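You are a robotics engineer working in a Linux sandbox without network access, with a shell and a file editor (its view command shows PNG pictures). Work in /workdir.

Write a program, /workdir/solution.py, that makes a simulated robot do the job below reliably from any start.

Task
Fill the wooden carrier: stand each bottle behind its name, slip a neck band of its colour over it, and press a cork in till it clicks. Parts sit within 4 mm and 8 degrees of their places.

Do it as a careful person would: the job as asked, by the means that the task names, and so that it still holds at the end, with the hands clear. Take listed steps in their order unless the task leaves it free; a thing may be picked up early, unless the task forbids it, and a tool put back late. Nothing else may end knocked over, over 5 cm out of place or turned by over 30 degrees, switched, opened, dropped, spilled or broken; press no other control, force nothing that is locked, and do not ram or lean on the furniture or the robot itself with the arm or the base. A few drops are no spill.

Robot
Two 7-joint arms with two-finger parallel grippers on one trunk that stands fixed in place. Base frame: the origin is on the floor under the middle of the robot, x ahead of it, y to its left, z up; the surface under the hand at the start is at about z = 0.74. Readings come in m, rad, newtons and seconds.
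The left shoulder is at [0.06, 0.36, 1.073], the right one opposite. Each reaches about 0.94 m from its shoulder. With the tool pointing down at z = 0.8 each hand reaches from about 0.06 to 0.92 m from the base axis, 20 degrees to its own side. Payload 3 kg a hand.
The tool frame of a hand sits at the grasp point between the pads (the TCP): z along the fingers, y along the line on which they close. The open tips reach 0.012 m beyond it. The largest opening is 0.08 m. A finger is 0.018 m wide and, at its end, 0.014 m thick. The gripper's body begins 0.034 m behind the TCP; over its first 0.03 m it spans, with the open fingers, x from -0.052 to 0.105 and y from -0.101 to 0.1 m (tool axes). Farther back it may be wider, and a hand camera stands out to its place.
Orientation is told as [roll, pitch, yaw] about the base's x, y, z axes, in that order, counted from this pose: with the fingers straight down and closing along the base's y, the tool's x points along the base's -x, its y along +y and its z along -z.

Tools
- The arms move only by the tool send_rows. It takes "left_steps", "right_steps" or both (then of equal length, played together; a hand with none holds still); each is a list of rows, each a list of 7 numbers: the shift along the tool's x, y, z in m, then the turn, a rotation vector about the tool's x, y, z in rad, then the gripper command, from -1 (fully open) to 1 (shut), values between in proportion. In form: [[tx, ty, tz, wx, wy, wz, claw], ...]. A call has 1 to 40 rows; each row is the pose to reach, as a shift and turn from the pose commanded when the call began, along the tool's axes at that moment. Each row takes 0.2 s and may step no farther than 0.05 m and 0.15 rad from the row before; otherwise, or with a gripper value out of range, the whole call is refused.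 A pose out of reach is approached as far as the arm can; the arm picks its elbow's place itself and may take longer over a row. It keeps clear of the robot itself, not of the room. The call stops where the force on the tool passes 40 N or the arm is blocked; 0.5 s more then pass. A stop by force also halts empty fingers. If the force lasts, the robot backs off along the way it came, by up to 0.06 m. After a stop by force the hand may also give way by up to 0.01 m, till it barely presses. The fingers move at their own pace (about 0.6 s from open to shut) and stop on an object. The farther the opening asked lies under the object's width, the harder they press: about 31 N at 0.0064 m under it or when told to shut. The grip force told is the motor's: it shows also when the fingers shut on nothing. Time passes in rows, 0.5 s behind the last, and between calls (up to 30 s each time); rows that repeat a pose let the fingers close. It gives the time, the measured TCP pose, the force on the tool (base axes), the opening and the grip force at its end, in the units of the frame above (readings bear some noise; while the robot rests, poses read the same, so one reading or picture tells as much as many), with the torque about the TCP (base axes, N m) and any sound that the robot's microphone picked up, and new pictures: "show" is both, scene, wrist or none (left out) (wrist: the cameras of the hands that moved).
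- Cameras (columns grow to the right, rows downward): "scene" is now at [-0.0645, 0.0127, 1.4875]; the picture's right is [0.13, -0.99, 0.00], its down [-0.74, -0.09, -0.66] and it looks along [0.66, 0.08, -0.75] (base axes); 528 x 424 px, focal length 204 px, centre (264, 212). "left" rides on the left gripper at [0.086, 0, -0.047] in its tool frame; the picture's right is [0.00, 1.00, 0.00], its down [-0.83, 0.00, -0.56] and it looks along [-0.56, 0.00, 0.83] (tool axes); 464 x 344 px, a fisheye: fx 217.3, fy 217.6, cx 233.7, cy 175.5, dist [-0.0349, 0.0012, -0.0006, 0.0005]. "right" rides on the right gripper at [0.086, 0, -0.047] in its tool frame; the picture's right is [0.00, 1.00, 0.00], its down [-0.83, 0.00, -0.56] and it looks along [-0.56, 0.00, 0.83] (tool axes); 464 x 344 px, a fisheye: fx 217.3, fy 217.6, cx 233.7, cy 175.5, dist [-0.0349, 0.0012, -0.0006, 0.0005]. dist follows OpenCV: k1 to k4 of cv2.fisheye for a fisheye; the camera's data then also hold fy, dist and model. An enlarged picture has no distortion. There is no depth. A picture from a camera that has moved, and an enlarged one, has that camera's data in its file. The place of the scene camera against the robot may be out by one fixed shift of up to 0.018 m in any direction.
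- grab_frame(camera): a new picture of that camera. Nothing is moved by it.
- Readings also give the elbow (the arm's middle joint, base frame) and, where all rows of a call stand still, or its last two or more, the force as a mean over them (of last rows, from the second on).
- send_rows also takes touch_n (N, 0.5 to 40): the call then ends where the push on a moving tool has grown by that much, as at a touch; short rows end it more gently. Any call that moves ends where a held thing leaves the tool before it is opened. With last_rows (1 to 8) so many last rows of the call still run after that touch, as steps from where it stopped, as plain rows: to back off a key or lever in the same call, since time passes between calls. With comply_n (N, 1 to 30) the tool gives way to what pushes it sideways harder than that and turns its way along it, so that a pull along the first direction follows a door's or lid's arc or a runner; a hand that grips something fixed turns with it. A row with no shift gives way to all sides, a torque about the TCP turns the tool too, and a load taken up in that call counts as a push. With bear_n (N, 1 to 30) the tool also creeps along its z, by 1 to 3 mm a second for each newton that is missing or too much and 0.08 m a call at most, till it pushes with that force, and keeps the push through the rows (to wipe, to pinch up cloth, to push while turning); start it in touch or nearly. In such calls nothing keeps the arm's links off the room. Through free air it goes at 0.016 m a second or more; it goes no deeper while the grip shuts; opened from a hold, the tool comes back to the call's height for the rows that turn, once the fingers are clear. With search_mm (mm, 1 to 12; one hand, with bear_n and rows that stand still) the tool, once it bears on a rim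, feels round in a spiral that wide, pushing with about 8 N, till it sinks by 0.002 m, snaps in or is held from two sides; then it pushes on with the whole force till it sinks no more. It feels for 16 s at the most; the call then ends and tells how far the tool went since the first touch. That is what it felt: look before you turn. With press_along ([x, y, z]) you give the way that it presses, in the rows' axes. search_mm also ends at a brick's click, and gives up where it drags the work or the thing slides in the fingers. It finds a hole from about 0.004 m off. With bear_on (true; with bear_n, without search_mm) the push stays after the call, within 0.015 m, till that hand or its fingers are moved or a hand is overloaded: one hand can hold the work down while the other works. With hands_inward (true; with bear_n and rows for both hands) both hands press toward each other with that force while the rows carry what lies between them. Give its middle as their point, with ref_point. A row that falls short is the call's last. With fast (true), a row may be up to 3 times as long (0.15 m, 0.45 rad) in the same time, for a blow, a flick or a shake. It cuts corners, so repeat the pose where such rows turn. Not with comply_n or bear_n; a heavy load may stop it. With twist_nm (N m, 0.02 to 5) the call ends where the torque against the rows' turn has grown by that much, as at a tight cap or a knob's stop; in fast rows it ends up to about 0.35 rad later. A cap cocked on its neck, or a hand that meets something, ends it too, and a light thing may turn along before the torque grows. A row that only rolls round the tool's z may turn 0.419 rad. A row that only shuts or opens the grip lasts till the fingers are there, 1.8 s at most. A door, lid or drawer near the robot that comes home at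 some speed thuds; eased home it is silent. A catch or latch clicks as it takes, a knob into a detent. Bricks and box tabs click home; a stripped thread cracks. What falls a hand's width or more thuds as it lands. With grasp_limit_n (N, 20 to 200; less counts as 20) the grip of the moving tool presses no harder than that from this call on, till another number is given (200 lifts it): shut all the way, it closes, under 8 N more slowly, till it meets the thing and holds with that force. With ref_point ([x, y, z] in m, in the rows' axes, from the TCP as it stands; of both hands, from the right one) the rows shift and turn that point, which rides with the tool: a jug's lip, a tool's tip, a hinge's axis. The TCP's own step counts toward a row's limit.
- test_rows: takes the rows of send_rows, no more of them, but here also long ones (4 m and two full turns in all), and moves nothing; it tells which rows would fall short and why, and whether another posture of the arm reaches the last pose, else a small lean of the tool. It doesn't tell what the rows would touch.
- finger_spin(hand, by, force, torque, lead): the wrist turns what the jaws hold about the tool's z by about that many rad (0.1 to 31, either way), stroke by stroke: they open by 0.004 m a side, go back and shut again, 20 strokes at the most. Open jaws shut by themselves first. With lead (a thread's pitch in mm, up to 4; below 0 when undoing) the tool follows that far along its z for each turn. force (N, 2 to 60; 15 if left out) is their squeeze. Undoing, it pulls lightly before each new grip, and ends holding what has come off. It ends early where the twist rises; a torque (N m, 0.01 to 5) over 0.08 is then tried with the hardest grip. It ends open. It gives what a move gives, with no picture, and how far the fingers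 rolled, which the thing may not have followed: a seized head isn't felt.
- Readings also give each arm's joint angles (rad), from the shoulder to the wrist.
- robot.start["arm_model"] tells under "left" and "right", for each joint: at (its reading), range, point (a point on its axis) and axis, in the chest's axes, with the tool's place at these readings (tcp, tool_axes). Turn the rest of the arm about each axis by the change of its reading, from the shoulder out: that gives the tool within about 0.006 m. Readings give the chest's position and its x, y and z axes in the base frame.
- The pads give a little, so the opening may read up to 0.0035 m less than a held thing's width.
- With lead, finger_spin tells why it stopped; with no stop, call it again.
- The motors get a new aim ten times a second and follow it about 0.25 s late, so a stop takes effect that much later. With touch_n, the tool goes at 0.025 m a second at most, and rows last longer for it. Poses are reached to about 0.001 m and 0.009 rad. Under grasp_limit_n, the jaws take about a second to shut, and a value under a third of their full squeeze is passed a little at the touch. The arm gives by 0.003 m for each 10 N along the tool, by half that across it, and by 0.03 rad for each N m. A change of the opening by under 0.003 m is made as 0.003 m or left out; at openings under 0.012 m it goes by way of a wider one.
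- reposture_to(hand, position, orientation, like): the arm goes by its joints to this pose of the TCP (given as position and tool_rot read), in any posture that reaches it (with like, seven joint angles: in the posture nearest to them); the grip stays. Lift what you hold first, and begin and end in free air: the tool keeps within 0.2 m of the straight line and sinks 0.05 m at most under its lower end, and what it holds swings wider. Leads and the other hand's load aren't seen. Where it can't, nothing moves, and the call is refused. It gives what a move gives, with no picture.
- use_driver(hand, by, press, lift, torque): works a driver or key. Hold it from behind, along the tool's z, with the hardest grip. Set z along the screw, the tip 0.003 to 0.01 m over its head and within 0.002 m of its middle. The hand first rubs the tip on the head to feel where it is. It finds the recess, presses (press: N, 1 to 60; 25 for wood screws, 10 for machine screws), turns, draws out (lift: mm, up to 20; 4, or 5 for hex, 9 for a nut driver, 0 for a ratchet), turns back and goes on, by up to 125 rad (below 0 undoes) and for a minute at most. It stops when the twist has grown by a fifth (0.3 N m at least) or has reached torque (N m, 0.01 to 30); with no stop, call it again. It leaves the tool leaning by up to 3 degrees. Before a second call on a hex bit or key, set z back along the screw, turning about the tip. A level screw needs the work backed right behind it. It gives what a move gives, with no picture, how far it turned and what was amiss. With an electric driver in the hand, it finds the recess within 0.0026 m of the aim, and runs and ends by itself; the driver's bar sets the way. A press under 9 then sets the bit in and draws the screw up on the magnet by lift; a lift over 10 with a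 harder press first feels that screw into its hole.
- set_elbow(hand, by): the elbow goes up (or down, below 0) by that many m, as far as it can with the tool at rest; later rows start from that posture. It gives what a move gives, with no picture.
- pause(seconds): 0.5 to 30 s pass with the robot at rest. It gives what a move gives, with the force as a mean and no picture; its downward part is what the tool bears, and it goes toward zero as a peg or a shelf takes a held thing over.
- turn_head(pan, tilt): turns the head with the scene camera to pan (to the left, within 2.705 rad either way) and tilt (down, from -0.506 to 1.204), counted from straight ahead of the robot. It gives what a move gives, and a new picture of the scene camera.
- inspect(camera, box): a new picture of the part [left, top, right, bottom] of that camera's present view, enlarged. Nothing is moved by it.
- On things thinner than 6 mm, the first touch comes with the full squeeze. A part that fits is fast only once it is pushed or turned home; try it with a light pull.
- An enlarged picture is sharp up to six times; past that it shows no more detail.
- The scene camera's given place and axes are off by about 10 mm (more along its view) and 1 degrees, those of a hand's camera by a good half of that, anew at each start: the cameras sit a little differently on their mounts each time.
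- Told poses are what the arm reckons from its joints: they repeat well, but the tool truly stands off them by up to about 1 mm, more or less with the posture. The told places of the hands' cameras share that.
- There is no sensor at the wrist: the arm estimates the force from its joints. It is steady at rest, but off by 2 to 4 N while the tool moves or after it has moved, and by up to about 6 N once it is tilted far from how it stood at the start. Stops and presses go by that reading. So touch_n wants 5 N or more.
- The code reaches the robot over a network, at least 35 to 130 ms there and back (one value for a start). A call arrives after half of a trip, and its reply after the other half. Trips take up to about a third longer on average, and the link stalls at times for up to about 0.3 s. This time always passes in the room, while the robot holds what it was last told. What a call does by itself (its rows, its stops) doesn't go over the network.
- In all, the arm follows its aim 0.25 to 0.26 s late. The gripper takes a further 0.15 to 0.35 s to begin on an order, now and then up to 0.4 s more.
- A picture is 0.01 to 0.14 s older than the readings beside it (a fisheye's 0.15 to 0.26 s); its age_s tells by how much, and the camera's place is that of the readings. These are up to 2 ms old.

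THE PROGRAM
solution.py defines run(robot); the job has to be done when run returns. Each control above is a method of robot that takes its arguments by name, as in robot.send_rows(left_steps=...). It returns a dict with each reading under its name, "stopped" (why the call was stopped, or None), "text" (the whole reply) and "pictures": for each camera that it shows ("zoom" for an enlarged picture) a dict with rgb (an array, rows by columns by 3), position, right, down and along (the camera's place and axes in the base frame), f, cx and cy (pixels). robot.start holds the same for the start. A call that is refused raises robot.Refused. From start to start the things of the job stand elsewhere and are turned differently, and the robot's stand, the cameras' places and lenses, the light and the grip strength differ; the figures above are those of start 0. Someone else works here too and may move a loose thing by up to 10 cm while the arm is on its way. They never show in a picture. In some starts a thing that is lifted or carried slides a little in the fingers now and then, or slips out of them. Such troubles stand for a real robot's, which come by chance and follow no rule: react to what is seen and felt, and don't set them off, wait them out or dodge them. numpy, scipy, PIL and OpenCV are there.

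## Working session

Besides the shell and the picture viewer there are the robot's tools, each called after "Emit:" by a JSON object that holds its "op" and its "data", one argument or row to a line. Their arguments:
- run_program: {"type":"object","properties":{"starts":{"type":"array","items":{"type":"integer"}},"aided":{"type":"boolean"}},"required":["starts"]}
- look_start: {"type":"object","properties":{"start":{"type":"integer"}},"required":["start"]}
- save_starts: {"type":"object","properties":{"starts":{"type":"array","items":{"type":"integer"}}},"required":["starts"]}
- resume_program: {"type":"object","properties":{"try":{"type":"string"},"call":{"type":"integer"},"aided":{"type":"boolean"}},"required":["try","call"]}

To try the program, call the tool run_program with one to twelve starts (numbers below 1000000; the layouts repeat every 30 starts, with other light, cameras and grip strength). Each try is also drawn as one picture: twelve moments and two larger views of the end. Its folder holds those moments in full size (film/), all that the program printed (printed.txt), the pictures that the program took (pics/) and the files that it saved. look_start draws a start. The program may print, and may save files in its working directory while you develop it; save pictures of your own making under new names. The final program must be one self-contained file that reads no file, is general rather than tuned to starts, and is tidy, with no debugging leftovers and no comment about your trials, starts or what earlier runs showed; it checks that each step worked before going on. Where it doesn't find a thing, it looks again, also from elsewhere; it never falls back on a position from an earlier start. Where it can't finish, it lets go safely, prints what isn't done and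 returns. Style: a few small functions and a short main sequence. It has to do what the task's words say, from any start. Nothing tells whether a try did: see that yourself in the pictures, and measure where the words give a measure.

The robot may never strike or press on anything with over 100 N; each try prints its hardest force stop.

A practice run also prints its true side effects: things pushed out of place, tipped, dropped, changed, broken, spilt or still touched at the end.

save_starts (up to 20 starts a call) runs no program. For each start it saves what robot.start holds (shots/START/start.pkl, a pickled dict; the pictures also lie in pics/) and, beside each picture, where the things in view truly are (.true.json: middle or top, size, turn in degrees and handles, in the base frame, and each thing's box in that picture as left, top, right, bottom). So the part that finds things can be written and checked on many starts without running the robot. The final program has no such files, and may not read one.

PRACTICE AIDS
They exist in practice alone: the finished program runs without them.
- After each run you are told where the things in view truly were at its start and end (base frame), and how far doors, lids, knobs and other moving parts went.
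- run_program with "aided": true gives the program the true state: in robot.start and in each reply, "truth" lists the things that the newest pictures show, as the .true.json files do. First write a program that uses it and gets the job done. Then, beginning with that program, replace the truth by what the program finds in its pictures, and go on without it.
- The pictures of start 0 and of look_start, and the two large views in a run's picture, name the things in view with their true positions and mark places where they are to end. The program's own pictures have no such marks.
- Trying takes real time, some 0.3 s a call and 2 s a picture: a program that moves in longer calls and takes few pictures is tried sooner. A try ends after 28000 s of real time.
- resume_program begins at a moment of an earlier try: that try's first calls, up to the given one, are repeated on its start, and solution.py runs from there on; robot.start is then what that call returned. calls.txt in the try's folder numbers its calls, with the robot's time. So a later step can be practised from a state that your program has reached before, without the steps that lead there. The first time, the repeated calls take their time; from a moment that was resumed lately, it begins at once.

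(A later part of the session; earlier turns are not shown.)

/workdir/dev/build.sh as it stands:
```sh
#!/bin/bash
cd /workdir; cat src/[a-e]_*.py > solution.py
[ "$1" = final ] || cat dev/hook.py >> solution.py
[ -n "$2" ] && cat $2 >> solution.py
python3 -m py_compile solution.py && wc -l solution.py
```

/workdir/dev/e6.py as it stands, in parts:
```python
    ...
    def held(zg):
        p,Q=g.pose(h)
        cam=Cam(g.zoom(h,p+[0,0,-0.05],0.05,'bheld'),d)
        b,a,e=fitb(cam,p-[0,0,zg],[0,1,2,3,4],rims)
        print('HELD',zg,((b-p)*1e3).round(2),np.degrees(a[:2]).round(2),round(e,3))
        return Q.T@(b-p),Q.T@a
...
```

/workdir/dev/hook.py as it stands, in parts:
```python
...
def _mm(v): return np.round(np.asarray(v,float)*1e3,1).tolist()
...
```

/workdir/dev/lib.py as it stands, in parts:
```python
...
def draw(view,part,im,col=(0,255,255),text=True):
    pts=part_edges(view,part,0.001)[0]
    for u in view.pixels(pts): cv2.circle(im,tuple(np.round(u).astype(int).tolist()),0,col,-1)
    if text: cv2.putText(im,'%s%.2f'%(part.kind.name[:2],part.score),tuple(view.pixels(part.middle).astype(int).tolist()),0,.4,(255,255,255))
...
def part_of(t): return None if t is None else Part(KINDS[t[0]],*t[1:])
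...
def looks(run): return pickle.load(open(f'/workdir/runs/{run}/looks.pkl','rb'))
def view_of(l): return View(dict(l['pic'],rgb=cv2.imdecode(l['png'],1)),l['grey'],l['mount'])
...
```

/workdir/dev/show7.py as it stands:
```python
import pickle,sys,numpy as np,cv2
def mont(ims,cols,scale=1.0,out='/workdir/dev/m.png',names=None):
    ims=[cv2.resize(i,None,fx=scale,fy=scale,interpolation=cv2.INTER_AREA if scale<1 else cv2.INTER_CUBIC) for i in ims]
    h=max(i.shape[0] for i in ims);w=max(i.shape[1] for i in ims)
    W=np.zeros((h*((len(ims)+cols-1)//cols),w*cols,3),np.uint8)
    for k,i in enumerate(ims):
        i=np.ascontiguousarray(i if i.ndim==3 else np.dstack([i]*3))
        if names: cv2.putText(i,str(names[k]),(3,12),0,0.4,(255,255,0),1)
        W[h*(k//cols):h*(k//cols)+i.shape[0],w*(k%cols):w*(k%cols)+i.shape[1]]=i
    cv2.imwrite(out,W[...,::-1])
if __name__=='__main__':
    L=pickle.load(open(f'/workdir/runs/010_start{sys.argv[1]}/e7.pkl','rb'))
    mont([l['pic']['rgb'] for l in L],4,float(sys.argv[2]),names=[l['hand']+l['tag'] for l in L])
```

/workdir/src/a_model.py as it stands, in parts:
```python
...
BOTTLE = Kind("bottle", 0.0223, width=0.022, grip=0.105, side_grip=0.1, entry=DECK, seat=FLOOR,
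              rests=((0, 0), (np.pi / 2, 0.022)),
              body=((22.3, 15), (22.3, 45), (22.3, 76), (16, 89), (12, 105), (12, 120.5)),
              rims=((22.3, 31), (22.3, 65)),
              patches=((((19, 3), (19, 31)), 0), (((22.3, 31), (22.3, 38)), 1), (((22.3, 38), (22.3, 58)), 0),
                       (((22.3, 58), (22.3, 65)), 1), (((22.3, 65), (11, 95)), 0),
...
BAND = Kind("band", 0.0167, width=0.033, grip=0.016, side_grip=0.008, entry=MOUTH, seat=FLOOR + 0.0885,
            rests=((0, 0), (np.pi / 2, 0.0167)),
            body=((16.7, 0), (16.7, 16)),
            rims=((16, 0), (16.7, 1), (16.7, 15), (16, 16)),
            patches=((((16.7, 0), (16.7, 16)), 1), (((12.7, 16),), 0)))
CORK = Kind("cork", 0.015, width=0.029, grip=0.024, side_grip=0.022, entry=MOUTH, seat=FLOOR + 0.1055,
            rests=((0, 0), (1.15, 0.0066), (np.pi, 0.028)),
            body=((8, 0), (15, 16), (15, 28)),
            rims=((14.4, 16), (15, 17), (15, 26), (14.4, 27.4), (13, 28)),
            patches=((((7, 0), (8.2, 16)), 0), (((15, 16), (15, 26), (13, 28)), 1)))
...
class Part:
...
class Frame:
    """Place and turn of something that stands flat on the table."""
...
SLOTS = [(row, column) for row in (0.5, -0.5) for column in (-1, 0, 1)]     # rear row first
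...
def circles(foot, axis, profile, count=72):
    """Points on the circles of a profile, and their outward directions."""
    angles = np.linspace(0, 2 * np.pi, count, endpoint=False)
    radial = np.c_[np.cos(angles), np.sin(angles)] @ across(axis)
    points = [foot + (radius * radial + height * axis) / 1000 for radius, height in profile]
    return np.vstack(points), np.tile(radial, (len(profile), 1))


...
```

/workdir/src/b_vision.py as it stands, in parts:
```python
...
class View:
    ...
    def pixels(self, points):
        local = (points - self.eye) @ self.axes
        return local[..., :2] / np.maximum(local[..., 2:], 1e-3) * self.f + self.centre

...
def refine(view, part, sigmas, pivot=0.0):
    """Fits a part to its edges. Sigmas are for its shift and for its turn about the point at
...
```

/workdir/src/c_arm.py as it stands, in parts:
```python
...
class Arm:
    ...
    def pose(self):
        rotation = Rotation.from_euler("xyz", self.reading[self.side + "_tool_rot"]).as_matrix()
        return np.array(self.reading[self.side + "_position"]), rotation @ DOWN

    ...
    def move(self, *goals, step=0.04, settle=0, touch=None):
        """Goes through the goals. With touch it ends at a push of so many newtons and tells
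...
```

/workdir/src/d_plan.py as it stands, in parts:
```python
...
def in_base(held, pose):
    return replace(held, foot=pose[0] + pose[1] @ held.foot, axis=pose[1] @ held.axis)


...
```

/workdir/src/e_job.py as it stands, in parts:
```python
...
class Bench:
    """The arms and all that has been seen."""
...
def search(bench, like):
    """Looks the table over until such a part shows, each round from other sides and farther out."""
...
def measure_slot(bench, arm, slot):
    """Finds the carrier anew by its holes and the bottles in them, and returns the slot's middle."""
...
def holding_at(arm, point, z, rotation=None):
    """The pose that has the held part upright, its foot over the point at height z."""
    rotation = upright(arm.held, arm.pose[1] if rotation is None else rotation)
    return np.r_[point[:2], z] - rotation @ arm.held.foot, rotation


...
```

Emit:
{"op": "run_program", "data": {
  "starts": [1,2,3,10,15,17]
}}

```text
start 1: the program ran to its end; ended at 456 s after 228 calls; force stops 0; side effects: cb cork cherry is still touched; picture: runs/014_start1/film.png
truly, at the start (base frame, m): wooden carrier middle [0.669, 0.093, 0.767], turned -86.0 degrees; cherry cordial bottle middle [0.649, 0.376, 0.8], turned -76.0 degrees; neck band middle [0.484, -0.037, 0.748], turned -94.0 degrees; cherry cordial bottle middle [0.505, 0.272, 0.8], turned -103.0 degrees; neck band middle [0.518, 0.127, 0.748], turned 105.0 degrees; quince cordial bottle middle [0.736, 0.393, 0.8], turned -53.0 degrees; neck band middle [0.545, 0.072, 0.748], turned -94.0 degrees; quince cordial bottle middle [0.615, 0.273, 0.8], turned -115.0 degrees; neck band middle [0.479, -0.164, 0.748], turned -93.0 degrees; mint cordial bottle middle [0.525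, 0.345, 0.8], turned -63.0 degrees; neck band middle [0.437, 0.114, 0.748], turned -97.0 degrees; mint cordial bottle middle [0.741, 0.294, 0.8], turned -71.0 degrees; neck band middle [0.462, 0.028, 0.748], turned 177.0 degrees; cork stopper middle [0.567, -0.131, 0.754], turned -116.0 degrees; cork stopper middle [0.546, -0.242, 0.754], turned -11.0 degrees; cork stopper middle [0.836, -0.127, 0.754], turned 61.0 degrees
truly, at the end (base frame, m): wooden carrier middle [0.669, 0.093, 0.767], turned -86.0 degrees; cherry cordial bottle middle [0.697, 0.163, 0.811], turned -98.0 degrees; neck band middle [0.698, 0.163, 0.847], turned -79.0 degrees; cherry cordial bottle middle [0.631, 0.157, 0.811], turned -117.0 degrees; neck band middle [0.632, 0.156, 0.847], turned 89.0 degrees; quince cordial bottle middle [0.634, 0.09, 0.811], turned -66.0 degrees; neck band middle [0.634, 0.091, 0.847], turned -117.0 degrees; quince cordial bottle middle [0.703, 0.095, 0.811], turned -129.0 degrees; neck band middle [0.704, 0.097, 0.847], turned -70.0 degrees; mint cordial bottle middle [0.709, 0.027, 0.811], turned -93.0 degrees; neck band middle [0.71, 0.026, 0.847], turned -97.0 degrees; mint cordial bottle middle [0.639, 0.022, 0.811], turned -86.0 degrees; neck band middle [0.639, 0.02, 0.847], turned -176.0 degrees; cork stopper middle [0.567, -0.131, 0.754], turned -116.0 degrees; cork stopper middle [0.499, 0.1, 0.786], turned 12.0 degrees; cork stopper middle [0.836, -0.127, 0.754], turned 61.0 degrees
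band: the band is not where it was
band: the band is not where it was
cork: the left arm was stopped on its way
CRASH <run_path>.Setback: the left arm was stopped on its way

start 2: the program ran to its end; ended at 590 s after 303 calls; force stops 1, the hardest at 40 N; side effects: cb cork cherry is still touched; picture: runs/014_start2/film.png
truly, at the start (base frame, m): wooden carrier middle [0.645, 0.2, 0.767], turned -90.0 degrees; cherry cordial bottle middle [0.649, 0.468, 0.8], turned -71.0 degrees; neck band middle [0.529, -0.009, 0.748], turned -108.0 degrees; cherry cordial bottle middle [0.492, 0.372, 0.8], turned -107.0 degrees; neck band middle [0.456, 0.186, 0.748], turned -157.0 degrees; quince cordial bottle middle [0.721, 0.493, 0.8], turned -71.0 degrees; neck band middle [0.515, 0.171, 0.748], turned -98.0 degrees; quince cordial bottle middle [0.646, 0.38, 0.8], turned -85.0 degrees; neck band middle [0.536, -0.13, 0.748], turned -79.0 degrees; mint cordial bottle middle [0.568, 0.378, 0.8], turned -68.0 degrees; neck band middle [0.44, 0.254, 0.748], turned -89.0 degrees; mint cordial bottle middle [0.713, 0.363, 0.8], turned -94.0 degrees; neck band middle [0.478, 0.107, 0.748], turned -94.0 degrees; cork stopper middle [0.652, -0.158, 0.754], turned 61.0 degrees; cork stopper middle [0.779, 0.043, 0.754], turned -47.0 degrees; cork stopper middle [0.802, 0.154, 0.754], turned 143.0 degrees
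truly, at the end (base frame, m): wooden carrier middle [0.645, 0.2, 0.767], turned -90.0 degrees; cherry cordial bottle middle [0.611, 0.268, 0.811], turned -75.0 degrees; neck band middle [0.611, 0.267, 0.847], turned -94.0 degrees; cherry cordial bottle middle [0.68, 0.267, 0.811], turned -100.0 degrees; neck band middle [0.681, 0.268, 0.847], turned -171.0 degrees; quince cordial bottle middle [0.612, 0.2, 0.811], turned -109.0 degrees; neck band middle [0.614, 0.199, 0.847], turned -127.0 degrees; quince cordial bottle middle [0.678, 0.199, 0.811], turned -101.0 degrees; neck band middle [0.678, 0.198, 0.847], turned -74.0 degrees; mint cordial bottle middle [0.471, 0.13, 0.801], turned -95.0 degrees; neck band middle [0.678, 0.131, 0.847], turned -103.0 degrees; mint cordial bottle middle [0.679, 0.132, 0.811], turned -106.0 degrees; neck band middle [0.473, 0.13, 0.836], turned -100.0 degrees; cork stopper middle [0.68, 0.267, 0.87], turned 81.0 degrees; cork stopper middle [0.472, 0.129, 0.86], turned -75.0 degrees; cork stopper middle [0.802, 0.154, 0.754], turned 143.0 degrees
cork: the left arm was stopped on its way
cork: the left arm was stopped on its way
CRASH <run_path>.Setback: the left arm was stopped on its way

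start 3: the program ran to its end; ended at 495 s after 258 calls; force stops 0; side effects: cb cork cherry is still touched; picture: runs/014_start3/film.png
truly, at the start (base frame, m): wooden carrier middle [0.65, 0.148, 0.767], turned -89.0 degrees; cherry cordial bottle middle [0.659, 0.445, 0.8], turned -71.0 degrees; neck band middle [0.504, -0.005, 0.748], turned -103.0 degrees; cherry cordial bottle middle [0.505, 0.32, 0.8], turned -108.0 degrees; neck band middle [0.463, 0.139, 0.748], turned -101.0 degrees; quince cordial bottle middle [0.801, 0.317, 0.8], turned -82.0 degrees; neck band middle [0.527, 0.153, 0.748], turned -77.0 degrees; quince cordial bottle middle [0.665, 0.352, 0.8], turned -97.0 degrees; neck band middle [0.463, -0.162, 0.748], turned -131.0 degrees; mint cordial bottle middle [0.524, 0.394, 0.8], turned -65.0 degrees; neck band middle [0.506, 0.235, 0.748], turned -104.0 degrees; mint cordial bottle middle [0.776, 0.252, 0.8], turned -97.0 degrees; neck band middle [0.524, 0.05, 0.748], turned 178.0 degrees; cork stopper middle [0.786, 0.169, 0.754], turned 15.0 degrees; cork stopper middle [0.576, -0.236, 0.754], turned -70.0 degrees; cork stopper middle [0.802, 0.09, 0.754], turned -8.0 degrees
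truly, at the end (base frame, m): wooden carrier middle [0.65, 0.148, 0.767], turned -89.0 degrees; cherry cordial bottle middle [0.683, 0.216, 0.811], turned -101.0 degrees; neck band middle [0.613, 0.216, 0.847], turned -120.0 degrees; cherry cordial bottle middle [0.614, 0.215, 0.811], turned -102.0 degrees; neck band middle [0.683, 0.214, 0.847], turned -110.0 degrees; quince cordial bottle middle [0.616, 0.147, 0.811], turned -105.0 degrees; neck band middle [0.617, 0.146, 0.847], turned -115.0 degrees; quince cordial bottle middle [0.684, 0.148, 0.811], turned -120.0 degrees; neck band middle [0.685, 0.147, 0.847], turned -116.0 degrees; mint cordial bottle middle [0.616, 0.079, 0.811], turned -103.0 degrees; neck band middle [0.684, 0.079, 0.847], turned -113.0 degrees; mint cordial bottle middle [0.685, 0.08, 0.811], turned -105.0 degrees; neck band middle [0.617, 0.078, 0.847], turned 126.0 degrees; cork stopper middle [0.786, 0.169, 0.754], turned 15.0 degrees; cork stopper middle [0.477, 0.081, 0.786], turned -39.0 degrees; cork stopper middle [0.802, 0.09, 0.754], turned -8.0 degrees
cork: the cork does not go into its place
cork: the cork is not where it was
cork: the cork is not where it was
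cork: the left arm was stopped on its way
CRASH <run_path>.Setback: the left arm was stopped on its way

start 10: the program ran to its end; ended at 398 s after 212 calls; force stops 0; side effects: cb cork quince is still touched; picture: runs/014_start10/film.png
truly, at the start (base frame, m): wooden carrier middle [0.69, 0.192, 0.767], turned -87.0 degrees; cherry cordial bottle middle [0.704, 0.477, 0.8], turned -68.0 degrees; neck band middle [0.585, -0.019, 0.748], turned -106.0 degrees; cherry cordial bottle middle [0.621, 0.372, 0.8], turned -123.0 degrees; neck band middle [0.555, 0.26, 0.748], turned -90.0 degrees; quince cordial bottle middle [0.845, 0.369, 0.8], turned -87.0 degrees; neck band middle [0.568, 0.175, 0.748], turned -81.0 degrees; quince cordial bottle middle [0.71, 0.356, 0.8], turned -95.0 degrees; neck band middle [0.522, -0.05, 0.748], turned 173.0 degrees; mint cordial bottle middle [0.524, 0.405, 0.8], turned -70.0 degrees; neck band middle [0.534, 0.33, 0.748], turned -150.0 degrees; mint cordial bottle middle [0.783, 0.39, 0.8], turned -89.0 degrees; neck band middle [0.555, 0.068, 0.748], turned -89.0 degrees; cork stopper middle [0.456, 0.323, 0.754], turned -12.0 degrees; cork stopper middle [0.832, 0.24, 0.754], turned -137.0 degrees; cork stopper middle [0.721, -0.18, 0.754], turned -144.0 degrees
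truly, at the end (base frame, m): wooden carrier middle [0.691, 0.192, 0.767], turned -87.0 degrees; cherry cordial bottle middle [0.653, 0.257, 0.811], turned -83.0 degrees; neck band middle [0.654, 0.256, 0.847], turned -83.0 degrees; cherry cordial bottle middle [0.721, 0.262, 0.811], turned -123.0 degrees; neck band middle [0.722, 0.261, 0.847], turned -105.0 degrees; quince cordial bottle middle [0.657, 0.19, 0.811], turned -102.0 degrees; neck band middle [0.659, 0.189, 0.847], turned -110.0 degrees; quince cordial bottle middle [0.724, 0.195, 0.811], turned -118.0 degrees; neck band middle [0.725, 0.194, 0.847], turned -180.0 degrees; mint cordial bottle middle [0.729, 0.126, 0.811], turned -99.0 degrees; neck band middle [0.73, 0.128, 0.847], turned -172.0 degrees; mint cordial bottle middle [0.66, 0.122, 0.811], turned -104.0 degrees; neck band middle [0.658, 0.123, 0.847], turned -112.0 degrees; cork stopper middle [0.456, 0.323, 0.754], turned -12.0 degrees; cork stopper middle [0.832, 0.24, 0.754], turned -137.0 degrees; cork stopper middle [0.721, -0.18, 0.754], turned -144.0 degrees
cork: the left arm was stopped on its way
CRASH <run_path>.Setback: the left arm was stopped on its way

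start 15: the program ran to its end; ended at 389 s after 211 calls; force stops 0; side effects: cb cork mint is still touched; picture: runs/014_start15/film.png
truly, at the start (base frame, m): wooden carrier middle [0.654, 0.098, 0.767], turned -88.0 degrees; cherry cordial bottle middle [0.649, 0.392, 0.8], turned -80.0 degrees; neck band middle [0.436, 0.044, 0.748], turned -68.0 degrees; cherry cordial bottle middle [0.573, 0.269, 0.8], turned 16.0 degrees; neck band middle [0.496, 0.144, 0.748], turned -86.0 degrees; quince cordial bottle middle [0.718, 0.391, 0.8], turned -103.0 degrees; neck band middle [0.528, 0.086, 0.748], turned -87.0 degrees; quince cordial bottle middle [0.659, 0.287, 0.8], turned -89.0 degrees; neck band middle [0.444, -0.056, 0.748], turned 53.0 degrees; mint cordial bottle middle [0.553, 0.357, 0.8], turned -63.0 degrees; neck band middle [0.512, 0.22, 0.748], turned -92.0 degrees; mint cordial bottle middle [0.722, 0.275, 0.8], turned -101.0 degrees; neck band middle [0.523, 0.011, 0.748], turned -80.0 degrees; cork stopper middle [0.553, -0.303, 0.754], turned 98.0 degrees; cork stopper middle [0.758, -0.105, 0.754], turned 104.0 degrees; cork stopper middle [0.858, -0.122, 0.754], turned -167.0 degrees
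truly, at the end (base frame, m): wooden carrier middle [0.654, 0.098, 0.767], turned -88.0 degrees; cherry cordial bottle middle [0.617, 0.165, 0.811], turned -102.0 degrees; neck band middle [0.688, 0.167, 0.847], turned -67.0 degrees; cherry cordial bottle middle [0.686, 0.167, 0.811], turned 2.0 degrees; neck band middle [0.619, 0.166, 0.847], turned -101.0 degrees; quince cordial bottle middle [0.62, 0.098, 0.811], turned -133.0 degrees; neck band middle [0.622, 0.097, 0.847], turned -117.0 degrees; quince cordial bottle middle [0.688, 0.099, 0.811], turned -104.0 degrees; neck band middle [0.69, 0.099, 0.847], turned 61.0 degrees; mint cordial bottle middle [0.534, -0.027, 0.773], turned -125.0 degrees; neck band middle [0.507, -0.004, 0.778], turned -129.0 degrees; mint cordial bottle middle [0.623, 0.028, 0.811], turned -144.0 degrees; neck band middle [0.624, 0.028, 0.847], turned -131.0 degrees; cork stopper middle [0.553, -0.303, 0.754], turned 98.0 degrees; cork stopper middle [0.758, -0.105, 0.754], turned 104.0 degrees; cork stopper middle [0.858, -0.122, 0.754], turned -167.0 degrees
solution.py:267: RuntimeWarning: invalid value encountered in divide
  weights = (inside / max(inside.sum(), 1) - halo / halo.sum()).astype(np.float32)
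cork: the left arm was stopped on its way
CRASH <run_path>.Setback: the left arm was stopped on its way

start 17: the program ran to its end; ended at 391 s after 219 calls; force stops 0; side effects: cb cork mint is still touched; picture: runs/014_start17/film.png
truly, at the start (base frame, m): wooden carrier middle [0.639, 0.199, 0.767], turned -90.0 degrees; cherry cordial bottle middle [0.658, 0.461, 0.8], turned -152.0 degrees; neck band middle [0.442, 0.161, 0.748], turned -99.0 degrees; cherry cordial bottle middle [0.577, 0.369, 0.8], turned -119.0 degrees; neck band middle [0.499, 0.223, 0.748], turned -93.0 degrees; quince cordial bottle middle [0.838, 0.434, 0.8], turned 7.0 degrees; neck band middle [0.518, 0.166, 0.748], turned -85.0 degrees; quince cordial bottle middle [0.668, 0.393, 0.8], turned -91.0 degrees; neck band middle [0.439, 0.095, 0.748], turned -15.0 degrees; mint cordial bottle middle [0.553, 0.475, 0.8], turned -32.0 degrees; neck band middle [0.509, 0.325, 0.748], turned -83.0 degrees; mint cordial bottle middle [0.762, 0.315, 0.8], turned -98.0 degrees; neck band middle [0.517, 0.105, 0.748], turned -102.0 degrees; cork stopper middle [0.432, 0.041, 0.754], turned -85.0 degrees; cork stopper middle [0.738, -0.196, 0.754], turned -19.0 degrees; cork stopper middle [0.765, 0.203, 0.754], turned 38.0 degrees
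truly, at the end (base frame, m): wooden carrier middle [0.639, 0.199, 0.767], turned -90.0 degrees; cherry cordial bottle middle [0.605, 0.266, 0.811], turned -167.0 degrees; neck band middle [0.673, 0.266, 0.847], turned -107.0 degrees; cherry cordial bottle middle [0.672, 0.266, 0.811], turned -126.0 degrees; neck band middle [0.607, 0.265, 0.847], turned -119.0 degrees; quince cordial bottle middle [0.674, 0.198, 0.811], turned -17.0 degrees; neck band middle [0.607, 0.198, 0.847], turned -107.0 degrees; quince cordial bottle middle [0.605, 0.199, 0.811], turned -121.0 degrees; neck band middle [0.674, 0.197, 0.847], turned 7.0 degrees; mint cordial bottle middle [0.695, 0.097, 0.816], turned -8.0 degrees; neck band middle [0.71, 0.067, 0.828], turned -49.0 degrees; mint cordial bottle middle [0.606, 0.131, 0.811], turned -124.0 degrees; neck band middle [0.606, 0.131, 0.847], turned -167.0 degrees; cork stopper middle [0.432, 0.041, 0.754], turned -85.0 degrees; cork stopper middle [0.738, -0.196, 0.754], turned -19.0 degrees; cork stopper middle [0.765, 0.203, 0.754], turned 38.0 degrees
cork: the left arm was stopped on its way
CRASH <run_path>.Setback: the left arm was stopped on its way
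```

```bash
cd /workdir; grep -A26 -m1 'BRING cork' runs/014_start10/log.txt | cut -c1-330 | tail -18; for s in 1 2 3 10 15 17; do echo == $s; grep 'LOWERED b' runs/014_start$s/log.txt | awk '{printf "%s:%s%s%s ", substr($3,1,2),$6,$8,$9}'; echo; grep -B1 SETBACK runs/014_start$s/log.txt | grep -v '^--' | cut -c1-260; done
```

```text
 385.0  #206 l set_fingers 1 [510.0, 191.9, 763.5] tw-2 tl0 F [-1.7, 0.6, 2.6] w 0.0283 
 389.0  #207 l carry 17 [729.8, 125.0, 912.3] tw-3 tl-0 F [-1.0, 1.6, 2.1] w 0.0283 
 389.0  #208 look 82 ['measure_slot', 'line_up']
 389.0 track [-0.5, 0.3, 1.9] 0.47
 389.0 refine measure_slot bottle/green foot[729.5, 125.9, 750.5] ax[0.0, 0.0, 1.0] s0.53 d [0.2, 0.0, 0.0]
 389.0  #209 look 83 ['measure_held', 'line_up']
 389.0 refine measure_held cork/cork foot[0.2, -0.1, 24.2] ax[-1.1, -0.0, -1.0] s0.74 d [0.5, -0.1, 0.8]
 391.8  #210 l lower 9 [729.3, 126.6, 880.5] tw-3 tl1 F [-1.7, 0.0, 3.1] w 0.0283 TOUCH
 391.8 LOWERED cork over seat 0.3 off [-0.0, 0.6]
 393.7  #211 l press 7 [731.1, 125.6, 880.1] tw-3 tl2 F [-4.1, 1.4, 21.3] w 0.0283 
 393.7 SETBACK the left arm was stopped on its way
 397.8  #212 l carry 17 [547.1, 11.3, 794.0] tw13 tl1 F [-0.7, 0.5, 1.2] w 0.0283 
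 397.8 SETBACK the left arm was stopped on its way
 397.8 Traceback (most recent call last):
  File "solution.py", line 1030, in bring
    return insert(bench, plan.arm, slot)
  File "solution.py", line 970, in insert
    clicked = kind is not CORK or press(arm, (20, 24))
== 1
bo:0.6[1.0,-0.2] bo:1.0[-0.0,0.4] bo:0.9[0.6,-0.1] bo:0.7[0.7,-0.3] bo:0.4[1.1,-0.3] bo:0.6[0.5,0.3] ba:32.7[0.2,-0.3] ba:32.6[0.4,-0.6] ba:-0.7[-0.1,0.2] ba:32.2[0.1,0.1] ba:31.4[-0.1,-0.0] ba:31.9[-0.0,-0.3] 
 398.9 seen bottle/red foot[507.5, 173.1, 740.0] ax[0.0, 0.0, 1.0] s0.00
 398.9 SETBACK the band is not where it was
 404.0  #200 look 79 ['visit', 'confirm']
 404.0 SETBACK the band is not where it was
 452.1  #227 l press 7 [709.6, 27.1, 880.3] tw-3 tl1 F [-2.7, 3.1, 19.5] w 0.0284 
 452.1 SETBACK the left arm was stopped on its way
 456.2  #228 l carry 17 [497.7, 100.2, 794.7] tw1 tl0 F [1.1, 0.6, 0.7] w 0.0284 
 456.2 SETBACK the left arm was stopped on its way
== 2
bo:0.3[0.5,-0.4] bo:0.4[-0.5,0.4] bo:0.3[1.3,1.0] bo:0.5[0.8,-0.0] bo:1.0[0.2,0.2] bo:0.5[1.6,-0.4] ba:31.7[0.5,-1.3] ba:32.5[0.2,-0.5] ba:32.3[-0.3,-0.1] ba:31.9[-0.5,-0.1] ba:-0.7[0.8,0.7] ba:32.0[-0.1,1.1] 
 529.4  #266 l press 7 [678.3, 268.5, 882.0] tw-21 tl7 F [-0.8, -1.3, 9.6] w 0.0282 
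 529.4 SETBACK the left arm was stopped on its way
 587.3  #302 l press 7 [611.9, 132.0, 880.0] tw0 tl8 F [-6.9, 1.8, 21.6] w 0.0285  heard: snap
 587.3 SETBACK the left arm was stopped on its way
 590.2  #303 l carry 15 [471.4, 129.6, 862.3] tw-1 tl7 F [0.2, 1.9, -2.0] w 0.0282 stopped in row 12 (left hand): the force on the tool passed its limit at 40 N (the readings are from after the stop); the commanded pose is now the me
 590.2 SETBACK the left arm was stopped on its way
== 3
bo:0.5[0.9,0.3] bo:0.8[0.2,-0.8] bo:0.7[-0.1,-0.5] bo:0.7[-0.2,-0.7] bo:0.5[-0.8,-0.2] bo:0.4[1.1,-0.6] ba:-0.4[-0.2,-0.6] ba:-0.5[-0.3,-0.2] ba:-0.6[-0.1,-0.2] ba:-0.4[0.1,-0.2] ba:-0.9[0.3,-0.4] ba:30.8[-0.7,0.2] 
 447.3  #230 l insert 6 [680.5, 82.9, 913.2] tw2 tl-6 F [3.3, 0.4, 0.1] w 0.0281 
 447.3 SETBACK the cork does not go into its place
 464.1 seen cork/cork foot[473.6, 97.8, 740.0] ax[0.0, 0.0, 1.0] s0.00
 464.1 SETBACK the cork is not where it was
 469.6  #244 look 97 ['visit', 'confirm']
 469.6 SETBACK the cork is not where it was
 491.2  #257 l press 7 [687.5, 78.7, 880.3] tw2 tl2 F [-2.6, 1.4, 20.4] w 0.0281 
 491.2 SETBACK the left arm was stopped on its way
 495.2  #258 l carry 17 [476.4, 81.1, 794.7] tw4 tl0 F [1.1, 0.8, 1.8] w 0.0281 
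 495.2 SETBACK the left arm was stopped on its way
== 10
bo:0.6[0.4,0.8] bo:0.9[0.0,1.0] bo:0.7[0.7,0.3] bo:0.8[0.8,-0.7] bo:0.6[0.8,0.7] bo:0.5[0.7,0.7] ba:32.5[0.4,-0.4] ba:-0.5[-0.0,0.5] ba:-0.3[0.7,-0.2] ba:32.3[-0.1,0.1] ba:-0.3[0.7,-0.2] ba:-0.6[-0.1,-0.5] 
 393.7  #211 l press 7 [731.1, 125.6, 880.1] tw-3 tl2 F [-4.1, 1.4, 21.3] w 0.0283 
 393.7 SETBACK the left arm was stopped on its way
 397.8  #212 l carry 17 [547.1, 11.3, 794.0] tw13 tl1 F [-0.7, 0.5, 1.2] w 0.0283 
 397.8 SETBACK the left arm was stopped on its way
== 15
bo:0.2[0.2,-0.2] bo:0.9[0.4,-0.2] bo:0.6[-0.3,-0.4] bo:0.4[-0.3,0.2] bo:0.6[0.2,0.4] bo:0.5[-0.4,0.6] ba:-0.7[-0.2,-0.7] ba:0.4[0.6,-0.1] ba:-0.1[0.5,0.6] ba:-0.6[0.1,-0.1] ba:-0.2[0.3,-0.1] ba:-0.9[0.3,0.1] 
 384.7  #210 l press 7 [692.5, 31.3, 880.1] tw-3 tl1 F [-4.5, 2.0, 25.0] w 0.0283  heard: snap
 384.7 SETBACK the left arm was stopped on its way
 388.7  #211 l carry 17 [486.3, 12.5, 791.4] tw1 tl-0 F [-1.1, 1.1, 0.0] w 0.0283 
 388.7 SETBACK the left arm was stopped on its way
== 17
bo:0.6[0.2,-1.0] bo:1.6[0.7,-0.6] bo:0.9[-0.9,-0.6] bo:0.6[0.5,-0.1] bo:0.6[0.7,-0.4] bo:0.8[1.2,-0.5] ba:32.2[1.0,-0.8] ba:-0.2[-0.1,0.4] ba:0.1[-0.5,-0.9] ba:-0.2[0.2,0.5] ba:-0.2[-0.0,0.4] ba:32.4[0.3,0.3] 
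 386.7  #218 l press 7 [673.5, 126.1, 889.1] tw-2 tl-2 F [3.4, 2.8, 19.7] w 0.0282 
 386.7 SETBACK the left arm was stopped on its way
 390.7  #219 l carry 17 [462.6, 141.9, 799.6] tw-1 tl-4 F [0.8, 0.8, -0.3] w 0.0284 
 390.7 SETBACK the left arm was stopped on its way
```

```bash
cd /workdir; grep -h -A1 'LOWERED band over seat 3' runs/014_start*/log.txt | grep insert | head -2 | cut -c1-420; cat > dev/a1.py <<'E'
import re,sys,glob,numpy as np
for f in sorted(glob.glob('/workdir/runs/%s_start*/log.txt'%sys.argv[1])):
    L=open(f).read().split('\n'); out=[]
    for i,l in enumerate(L):
        m=re.search(r'LOWERED (band|cork|bottle) over seat ([-\d.]+) off (\[.*\])',l)
        if m and float(m[2])>8 and ' insert ' in L[i+1]:
            P=[np.array(eval(re.search(r'(\[[^\]]*\])',x)[1])) for x in (L[i-1],L[i+1])]; off=np.array(eval(m[3]))
            tw=float(re.search(r'tw(-?\d+)',L[i+1])[1]); s=1 if ' l ' in L[i+1] else -1; a=np.radians(tw)+np.arctan2(P[0][1]-360*s,P[0][0]-60)
            d=(P[1]-P[0])[:2]+off; R=np.array([[np.cos(a),np.sin(a)],[-np.sin(a),np.cos(a)]])
            out.append('%s%s dz%.0f t%.0f'%(m[1][:2],(R@d).round(1),P[1][2]-P[0][2],float(L[i+1][:6])-float(l[:6])))
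    print(f.split('/')[-2],*out)
E
python3 dev/a1.py 014; grep -A16 -m1 'BRING cork' runs/014_start17/log.txt | tail -9 | cut -c1-300;  grep -A40 -m1 'BRING cork' runs/014_start3/log.txt | tail -31 | grep -v ' look \|track\|measure_slot'| cut -c1-300
```

```text
 250.5  #134 l insert 1 [709.3, 27.2, 855.1] tw-3 tl1 F [1.3, 0.7, 3.5] w 0.0328 stopped in row 1 (left hand): it sank and bears again, or is held from two sides; the commanded pose is now the measured one the left tool went since the first touch: [0.0, 0.0001, -0.0319]
 284.9  #148 l insert 1 [703.2, 97.7, 855.2] tw-8 tl1 F [1.2, 1.6, 2.7] w 0.0328 stopped in row 1 (left hand): it sank and bears again, or is held from two sides; the commanded pose is now the measured one the left tool went since the first touch: [-0.0009, 0.003, -0.0328]
014_start1 ba[ 0.5 -0.1] dz-33 t4 ba[-1.1  2.1] dz-33 t13 ba[-1.2 -2.9] dz-32 t19 ba[-0.7  2.3] dz-31 t19 ba[ 0.3 -0.4] dz-32 t4
014_start10 ba[-0.5  2.3] dz-33 t10 ba[-1.2 -5.8] dz-31 t19
014_start15 co[ 0.6 -0. ] dz-13 t18
014_start17 ba[0.6 0.8] dz-32 t6 ba[0.7 0.6] dz-32 t4 co[ 2.1 -3.9] dz-6 t10
014_start2 ba[-1.8 -3.1] dz-32 t19 ba[-0.5 -0.5] dz-32 t7 ba[0.6 1.5] dz-33 t19 ba[ 0.6 -0.1] dz-32 t4 ba[-1.1 -0.2] dz-32 t19 co[-1.4  2.2] dz-7 t9 co[-0.2  1. ] dz0 t17 co[ 2.9 -1.3] dz-9 t6 co[-3.6  0.4] dz-9 t6
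014_start3 ba[0.7 2.3] dz-30 t19 co[1.6 0.1] dz-1 t17 co[ 1.  -0.1] dz0 t17 co[ 1.  -0.3] dz-0 t17
 364.9  #208 l take 11 [369.0, 60.6, 764.2] tw-1 tl0 F [0.1, 0.6, -0.1] w 0.0448 
 366.2  #209 l set_fingers 1 [369.0, 60.5, 764.2] tw-1 tl0 F [0.2, 0.5, -0.1] w 0.0282 
 370.6  #210 l carry 19 [674.4, 128.9, 913.3] tw-2 tl-0 F [1.0, 0.8, 0.5] w 0.0284 
 370.6  #211 look 84 ['measure_slot', 'line_up']
 370.6 track [0.7, 0.3, -4.9] 0.51
 370.6 refine measure_slot bottle/green foot[674.2, 129.4, 750.5] ax[-0.0, -0.0, 1.0] s0.71 d [-0.2, -0.2, -0.0]
 370.6  #212 look 85 ['measure_held', 'line_up']
 370.6 refine measure_held cork/cork foot[0.4, 0.0, 24.9] ax[-0.8, -0.0, -1.0] s0.67 d [0.5, 0.0, 0.7]
 370.6 refine measure_held cork/cork foot[-3.1, -0.1, 26.8] ax[0.4, -0.1, -1.0] s0.75 d [-3.6, -0.1, 1.8]
 379.0  #206 l carry 20 [685.0, 78.6, 913.5] tw1 tl6 F [1.9, 0.8, -0.1] w 0.0281 
 379.0 refine measure_held cork/cork foot[2.7, 0.1, 24.4] ax[-6.9, -0.0, -1.0] s0.77 d [0.3, 0.1, 0.3]
 380.5  #209 l line_up 4 [685.6, 81.0, 913.6] tw1 tl7 F [1.2, 0.6, -0.8] w 0.0281 
 380.5 refine measure_held cork/cork foot[2.8, 0.2, 24.6] ax[-7.7, 0.0, -1.0] s0.77 d [0.2, 0.1, 0.2]
 382.7  #212 l lower 9 [685.9, 80.2, 895.5] tw1 tl8 F [2.5, 0.7, 1.8] w 0.0281 TOUCH
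 382.7 LOWERED cork over seat 14.7 off [0.4, -0.0]
 399.9  #213 l insert 1 [687.0, 79.6, 894.9] tw0 tl8 F [0.5, 0.9, 7.2] w 0.0281  the left tool went since the first touch: [0.0, -0.0002, -0.0007]
 401.4  #214 l insert 5 [684.1, 80.9, 909.3] tw1 tl7 F [1.8, 0.5, -1.3] w 0.0281 
 401.4 refine measure_held cork/cork foot[3.0, 0.2, 24.9] ax[-7.4, 0.0, -1.0] s0.40 d [0.2, 0.0, 0.3]
 401.4 refine measure_held cork/cork foot[-0.7, 0.1, 25.1] ax[0.4, 0.1, -1.0] s0.73 d [-3.6, -0.1, 0.5]
 401.4 refine measure_held cork/cork foot[0.5, 0.2, 24.6] ax[-0.7, 0.1, -1.0] s0.74 d [-4.7, -0.0, 2.3]
 401.4 refine measure_held cork/cork foot[-2.2, 0.0, 25.7] ax[1.7, 0.1, -1.0] s0.76 d [-1.7, -0.1, 0.9]
 401.4 refine measure_held cork/cork foot[3.8, 0.4, 22.5] ax[-14.5, -0.1, -1.0] s0.38 d [-4.6, 0.2, 1.3]
 401.4 refine measure_held cork/cork foot[-3.6, -0.0, 26.3] ax[3.0, 0.2, -1.0] s0.80 d [-0.2, -0.2, 0.9]
 401.4 refine measure_held cork/cork foot[13.6, 1.2, 18.8] ax[-38.6, 0.0, -0.7] s0.41 d [-0.1, 0.1, -0.3]
 401.4 refine measure_held cork/cork foot[-7.7, -0.6, 27.9] ax[6.7, -0.1, -1.0] s0.81 d [0.9, 0.2, 3.2]
 401.4 refine measure_held cork/cork foot[20.7, 0.3, 15.4] ax[-49.5, -0.0, -0.5] s0.67 d [1.1, 0.2, -1.7]
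 401.4 refine measure_held cork/cork foot[-18.2, 0.3, 25.9] ax[35.0, 0.0, -0.8] s0.42 d [-5.1, 0.1, 2.7]
 403.3  #217 l line_up 5 [681.6, 82.6, 917.5] tw1 tl-7 F [3.0, -0.6, -0.1] w 0.0281 
```

```bash
cd /workdir/dev; cat > v7.py <<'E'
from lib import *
# in-hand pictures of a kind: run:idx
ims=[];names=[]
for a in sys.argv[3:]:
    run,idx=a.split(':'); L=looks(run)
    for i in map(int,idx.split(',')):
        l=L[i]; v=view_of(l); im=np.clip(v.picture['rgb']*(110/l['grey'].mean()),0,255).astype(np.uint8); held=part_of(l['held']); pose=l['pose']
        h=in_base(held,pose); fit=refine(v,h,(.001,.001,.001,.02,.02,1e-6),h.kind.grip); draw(v,fit,im)
        if h.kind is CORK:
            for u in v.pixels(circles(fit.foot,fit.axis,((7,0),),40)[0]): cv2.circle(im,tuple(np.round(u).astype(int).tolist()),0,(255,0,255),-1)
        ims.append(im); names.append('%s:%d %s'%(run,i,l['who'][0]))
mont(ims,int(sys.argv[1]),float(sys.argv[2]),names=names)
E
for s in 1 2 3 10 15 17; do echo $s $(awk '/BRING cork/{c=1} c&&/look .*measure_held/{printf "%s ",$4}' ../runs/014_start$s/log.txt); done
```

```text
1 88
2 87 92 94 96 98 103 105 106 110 115 117
3 83 85 87 89 91 93 94 101
10 83
15 83
17 85 87
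```

```bash
cd /workdir/dev; python3 v7.py 3 1.0 014_start1:88 014_start2:87,103 014_start3:83 014_start15:83 014_start17:85
```

```text
(no output)
```

View /workdir/dev/m.png

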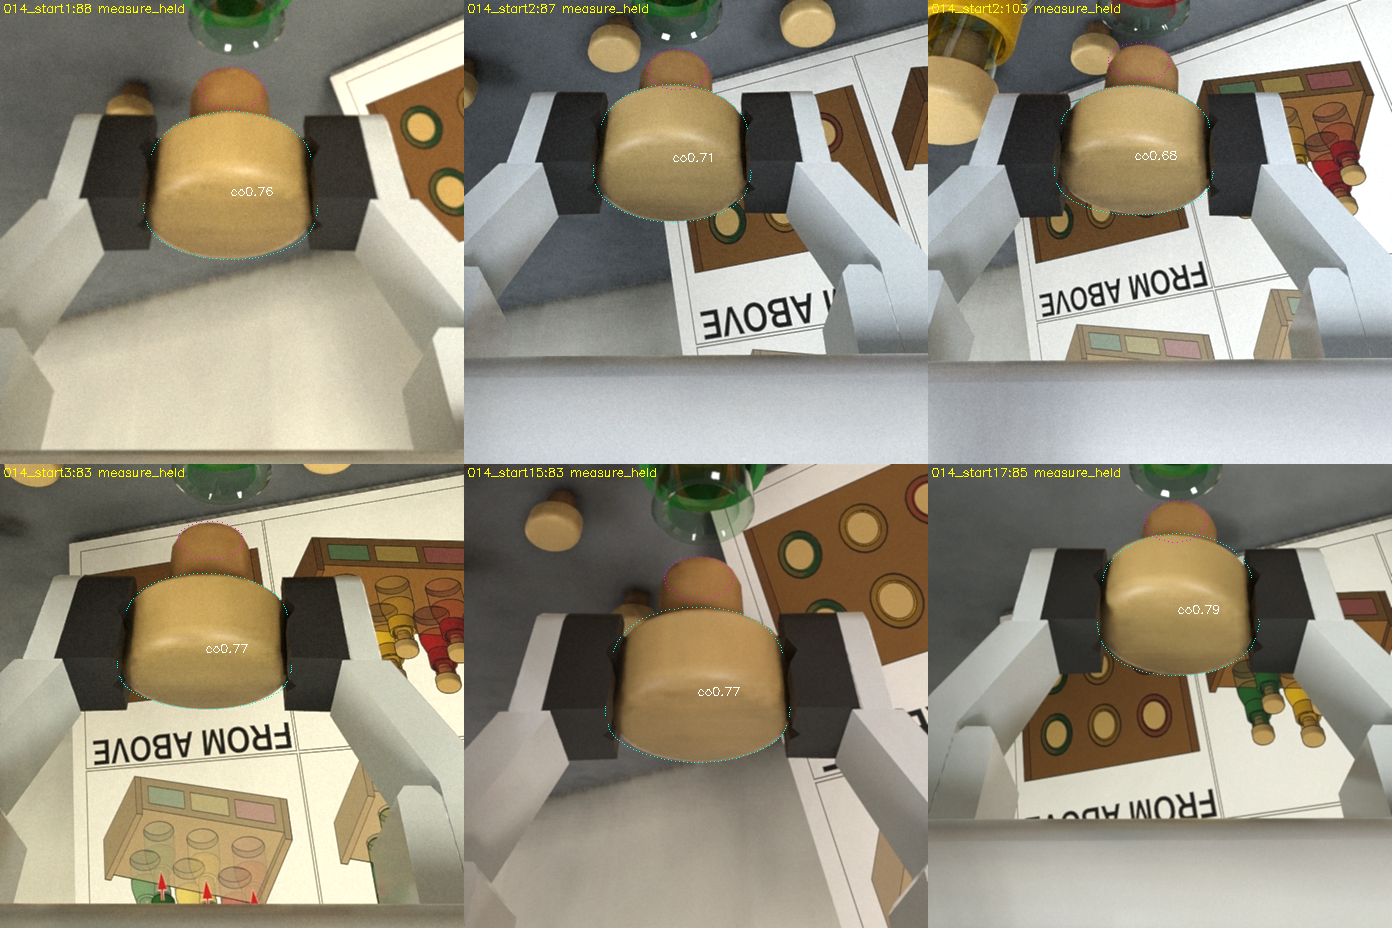

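```bash
cd /workdir; grep -h 'measure_held b' runs/014_start*/log.txt | python3 -c "
import sys,re,numpy as np
for l in sys.stdin:
    d=eval(re.search(r' d (\[.*\])',l)[1]); s=float(re.search(r' s([\d.]+) d',l)[1])
    if np.linalg.norm(d)>1.3 or s<.85: print(l.strip())
"; python3 -c "
import json,glob
print({t['name']:t['size'] for f in glob.glob('shots/0/pics/*.true.json') for t in json.load(open(f))['things']})"
cat > dev/restore.py <<'E'
# usage: restore.py run call extra.py  -> writes dev/_extra.py with the state at that call
import sys,pickle,base64
run,call,extra=sys.argv[1],int(sys.argv[2]),sys.argv[3]
L=pickle.load(open(f'/workdir/runs/{run}/looks.pkl','rb'))
l=[l for l in L if l['n']<=call+1][-1]
arms={k['side']:(k['mount'],k['grey']) for k in L if k['n']<=call+1}
blob=base64.b64encode(pickle.dumps(dict(state=l['state'],side=l['side'],held=l['held'],arms=arms))).decode()
open('/workdir/dev/_extra.py','w').write(f'''
def _restore(robot):
    import base64
    D=_pk.loads(base64.b64decode("{blob}")); st=D['state']; K={{k.name:k for k in (BOTTLE,BAND,CORK)}}
    po=lambda t:t and Part(K[t[0]],*t[1:]); f=lambda x:x and Frame(*x)
    b=Bench(robot); b.carrier,b.rack,b.card=f(st['carrier']),f(st['rack']),f(st['card']); b.names=st['names']; b.loose=[po(t) for t in st['loose']]; b.home={{(K[k],s) for k,s in st['home']}}
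    for a in b.arms:
        a.mount,a.grey=D['arms'][a.side]
        if a.side==D['side']: b.busy=a; a.held=po(D['held']); a.opening=0 if a.held else a.width
    return b
'''+open(extra).read())
print(l['n'],l['who'],l['held'])
E
cat > dev/e9.py <<'E'
def _run(robot):
    b=_restore(robot); arm=b.busy; kind=arm.held.kind
    slot=[s for s in SLOTS if (kind,s) not in b.home][0]
    target=measure_slot(b,arm,slot); Q=arm.pose[1]; out=[]
    for dx,dy in [(0,0),(1,0),(-1,0),(0,1),(0,-1),(2,0),(-2,0),(0,2),(0,-2),(1.5,1.5),(-1.5,1.5),(-1.5,-1.5),(1.5,-1.5),(3,0),(-3,0),(0,3),(0,-3),(0,0)]:
        t=target+Q@[dx,dy,0]/1000
        arm.move(holding_at(arm,t,kind.entry+0.005),step=0.005,settle=2)
        arm.move(holding_at(arm,t,kind.entry+0.003),step=0.005,settle=2)
        f0=in_base(arm.held,arm.pose).foot
        hit=arm.move(holding_at(arm,t,kind.entry-0.007),step=0.005,touch=7)
        f=in_base(arm.held,arm.pose).foot; d=arm.reading
        print(_mm(((f0-target)@Q)[:2]),_mm(((f-target)@Q)[:2]),'z',_mm(f[2]-kind.entry),hit and ('F',np.round(np.array(d[arm.side+'_ft_force'])@Q,1).tolist(),'T',np.round(np.array(d[arm.side+'_wrist_torque'])@Q,2).tolist()))
E
grep -B4 'LOWERED band' runs/014_start1/log.txt | grep 'look\|LOWERED' | head -9; grep -B6 -m1 'LOWERED cork' runs/014_start3/log.txt | cut -c1-100
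```

```text
421.1 refine measure_held band/red foot[0.7, -0.1, 16.7] ax[-0.3, 0.0, -1.0] s0.83 d [0.1, -0.1, -0.0]
121.9 refine measure_held bottle/yellow foot[1.1, 1.3, 105.2] ax[-0.4, -0.5, -1.0] s0.94 d [1.0, 1.3, 0.0]
166.3 refine measure_held bottle/green foot[2.0, 0.8, 104.9] ax[-0.8, -0.3, -1.0] s0.95 d [1.1, 0.8, 0.2]
340.0 refine measure_held band/red foot[0.8, 0.5, 17.1] ax[-0.1, -0.1, -1.0] s0.78 d [0.1, 0.5, 0.4]
187.2 refine measure_held bottle/yellow foot[-1.1, -0.4, 104.8] ax[0.1, 0.1, -1.0] s0.94 d [-1.2, -0.4, -0.5]
344.4 refine measure_held band/red foot[0.8, -0.2, 16.9] ax[-0.2, 0.0, -1.0] s0.83 d [0.6, -0.2, 0.7]
{'wooden carrier': [0.236, 0.156, 0.055], 'cherry cordial bottle': [0.044, 0.044, 0.121], 'neck band': [0.034, 0.034, 0.016], 'quince cordial bottle': [0.044, 0.044, 0.121], 'mint cordial bottle': [0.044, 0.044, 0.121], 'cork stopper': [0.03, 0.03, 0.028]}
 244.1  #132 look 55 ['measure_held', 'line_up']
 246.6 LOWERED band over seat 32.7 off [0.2, -0.3]
 269.9  #146 look 60 ['measure_held', 'line_up']
 272.3 LOWERED band over seat 32.6 off [0.4, -0.6]
 304.0  #160 look 65 ['measure_held', 'line_up']
 307.9 LOWERED band over seat -0.7 off [-0.1, 0.2]
 326.6  #173 look 70 ['measure_held', 'line_up']
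 329.0 LOWERED band over seat 32.2 off [0.1, 0.1]
 367.1  #187 look 75 ['measure_held', 'line_up']
 380.5  #210 look 84 ['measure_slot', 'line_up']
 380.5 track [-0.0, -0.4, 5.0] 0.53
 380.5 refine measure_slot bottle/green foot[686.1, 80.3, 750.5] ax[0.0, 0.0, 1.0] s0.71 d [0.4, 0.4
 380.5  #211 look 85 ['measure_held', 'line_up']
 380.5 refine measure_held cork/cork foot[2.8, 0.2, 24.6] ax[-7.7, 0.0, -1.0] s0.77 d [0.2, 0.1, 0.2
 382.7  #212 l lower 9 [685.9, 80.2, 895.5] tw1 tl8 F [2.5, 0.7, 1.8] w 0.0281 TOUCH
 382.7 LOWERED cork over seat 14.7 off [0.4, -0.0]
```

```bash
cd /workdir; python3 dev/restore.py 014_start1 145 dev/e9.py; dev/build.sh dev dev/_extra.py; sed -n '143,147p' runs/014_start1/calls.txt | cut -c1-120
```

```text
146 ['measure_held', 'line_up', 'insert'] ('band', 'yellow', array([0.00028905, 0.        , 0.01600062]), array([ 0.002   ,  0.      , -0.999996]), np.float64(0.9219466036128001))
1132 solution.py
143 265.3 s send_rows
144 269.9 s send_rows
145 270.1 s inspect
146 270.3 s inspect
147 272.3 s send_rows
```

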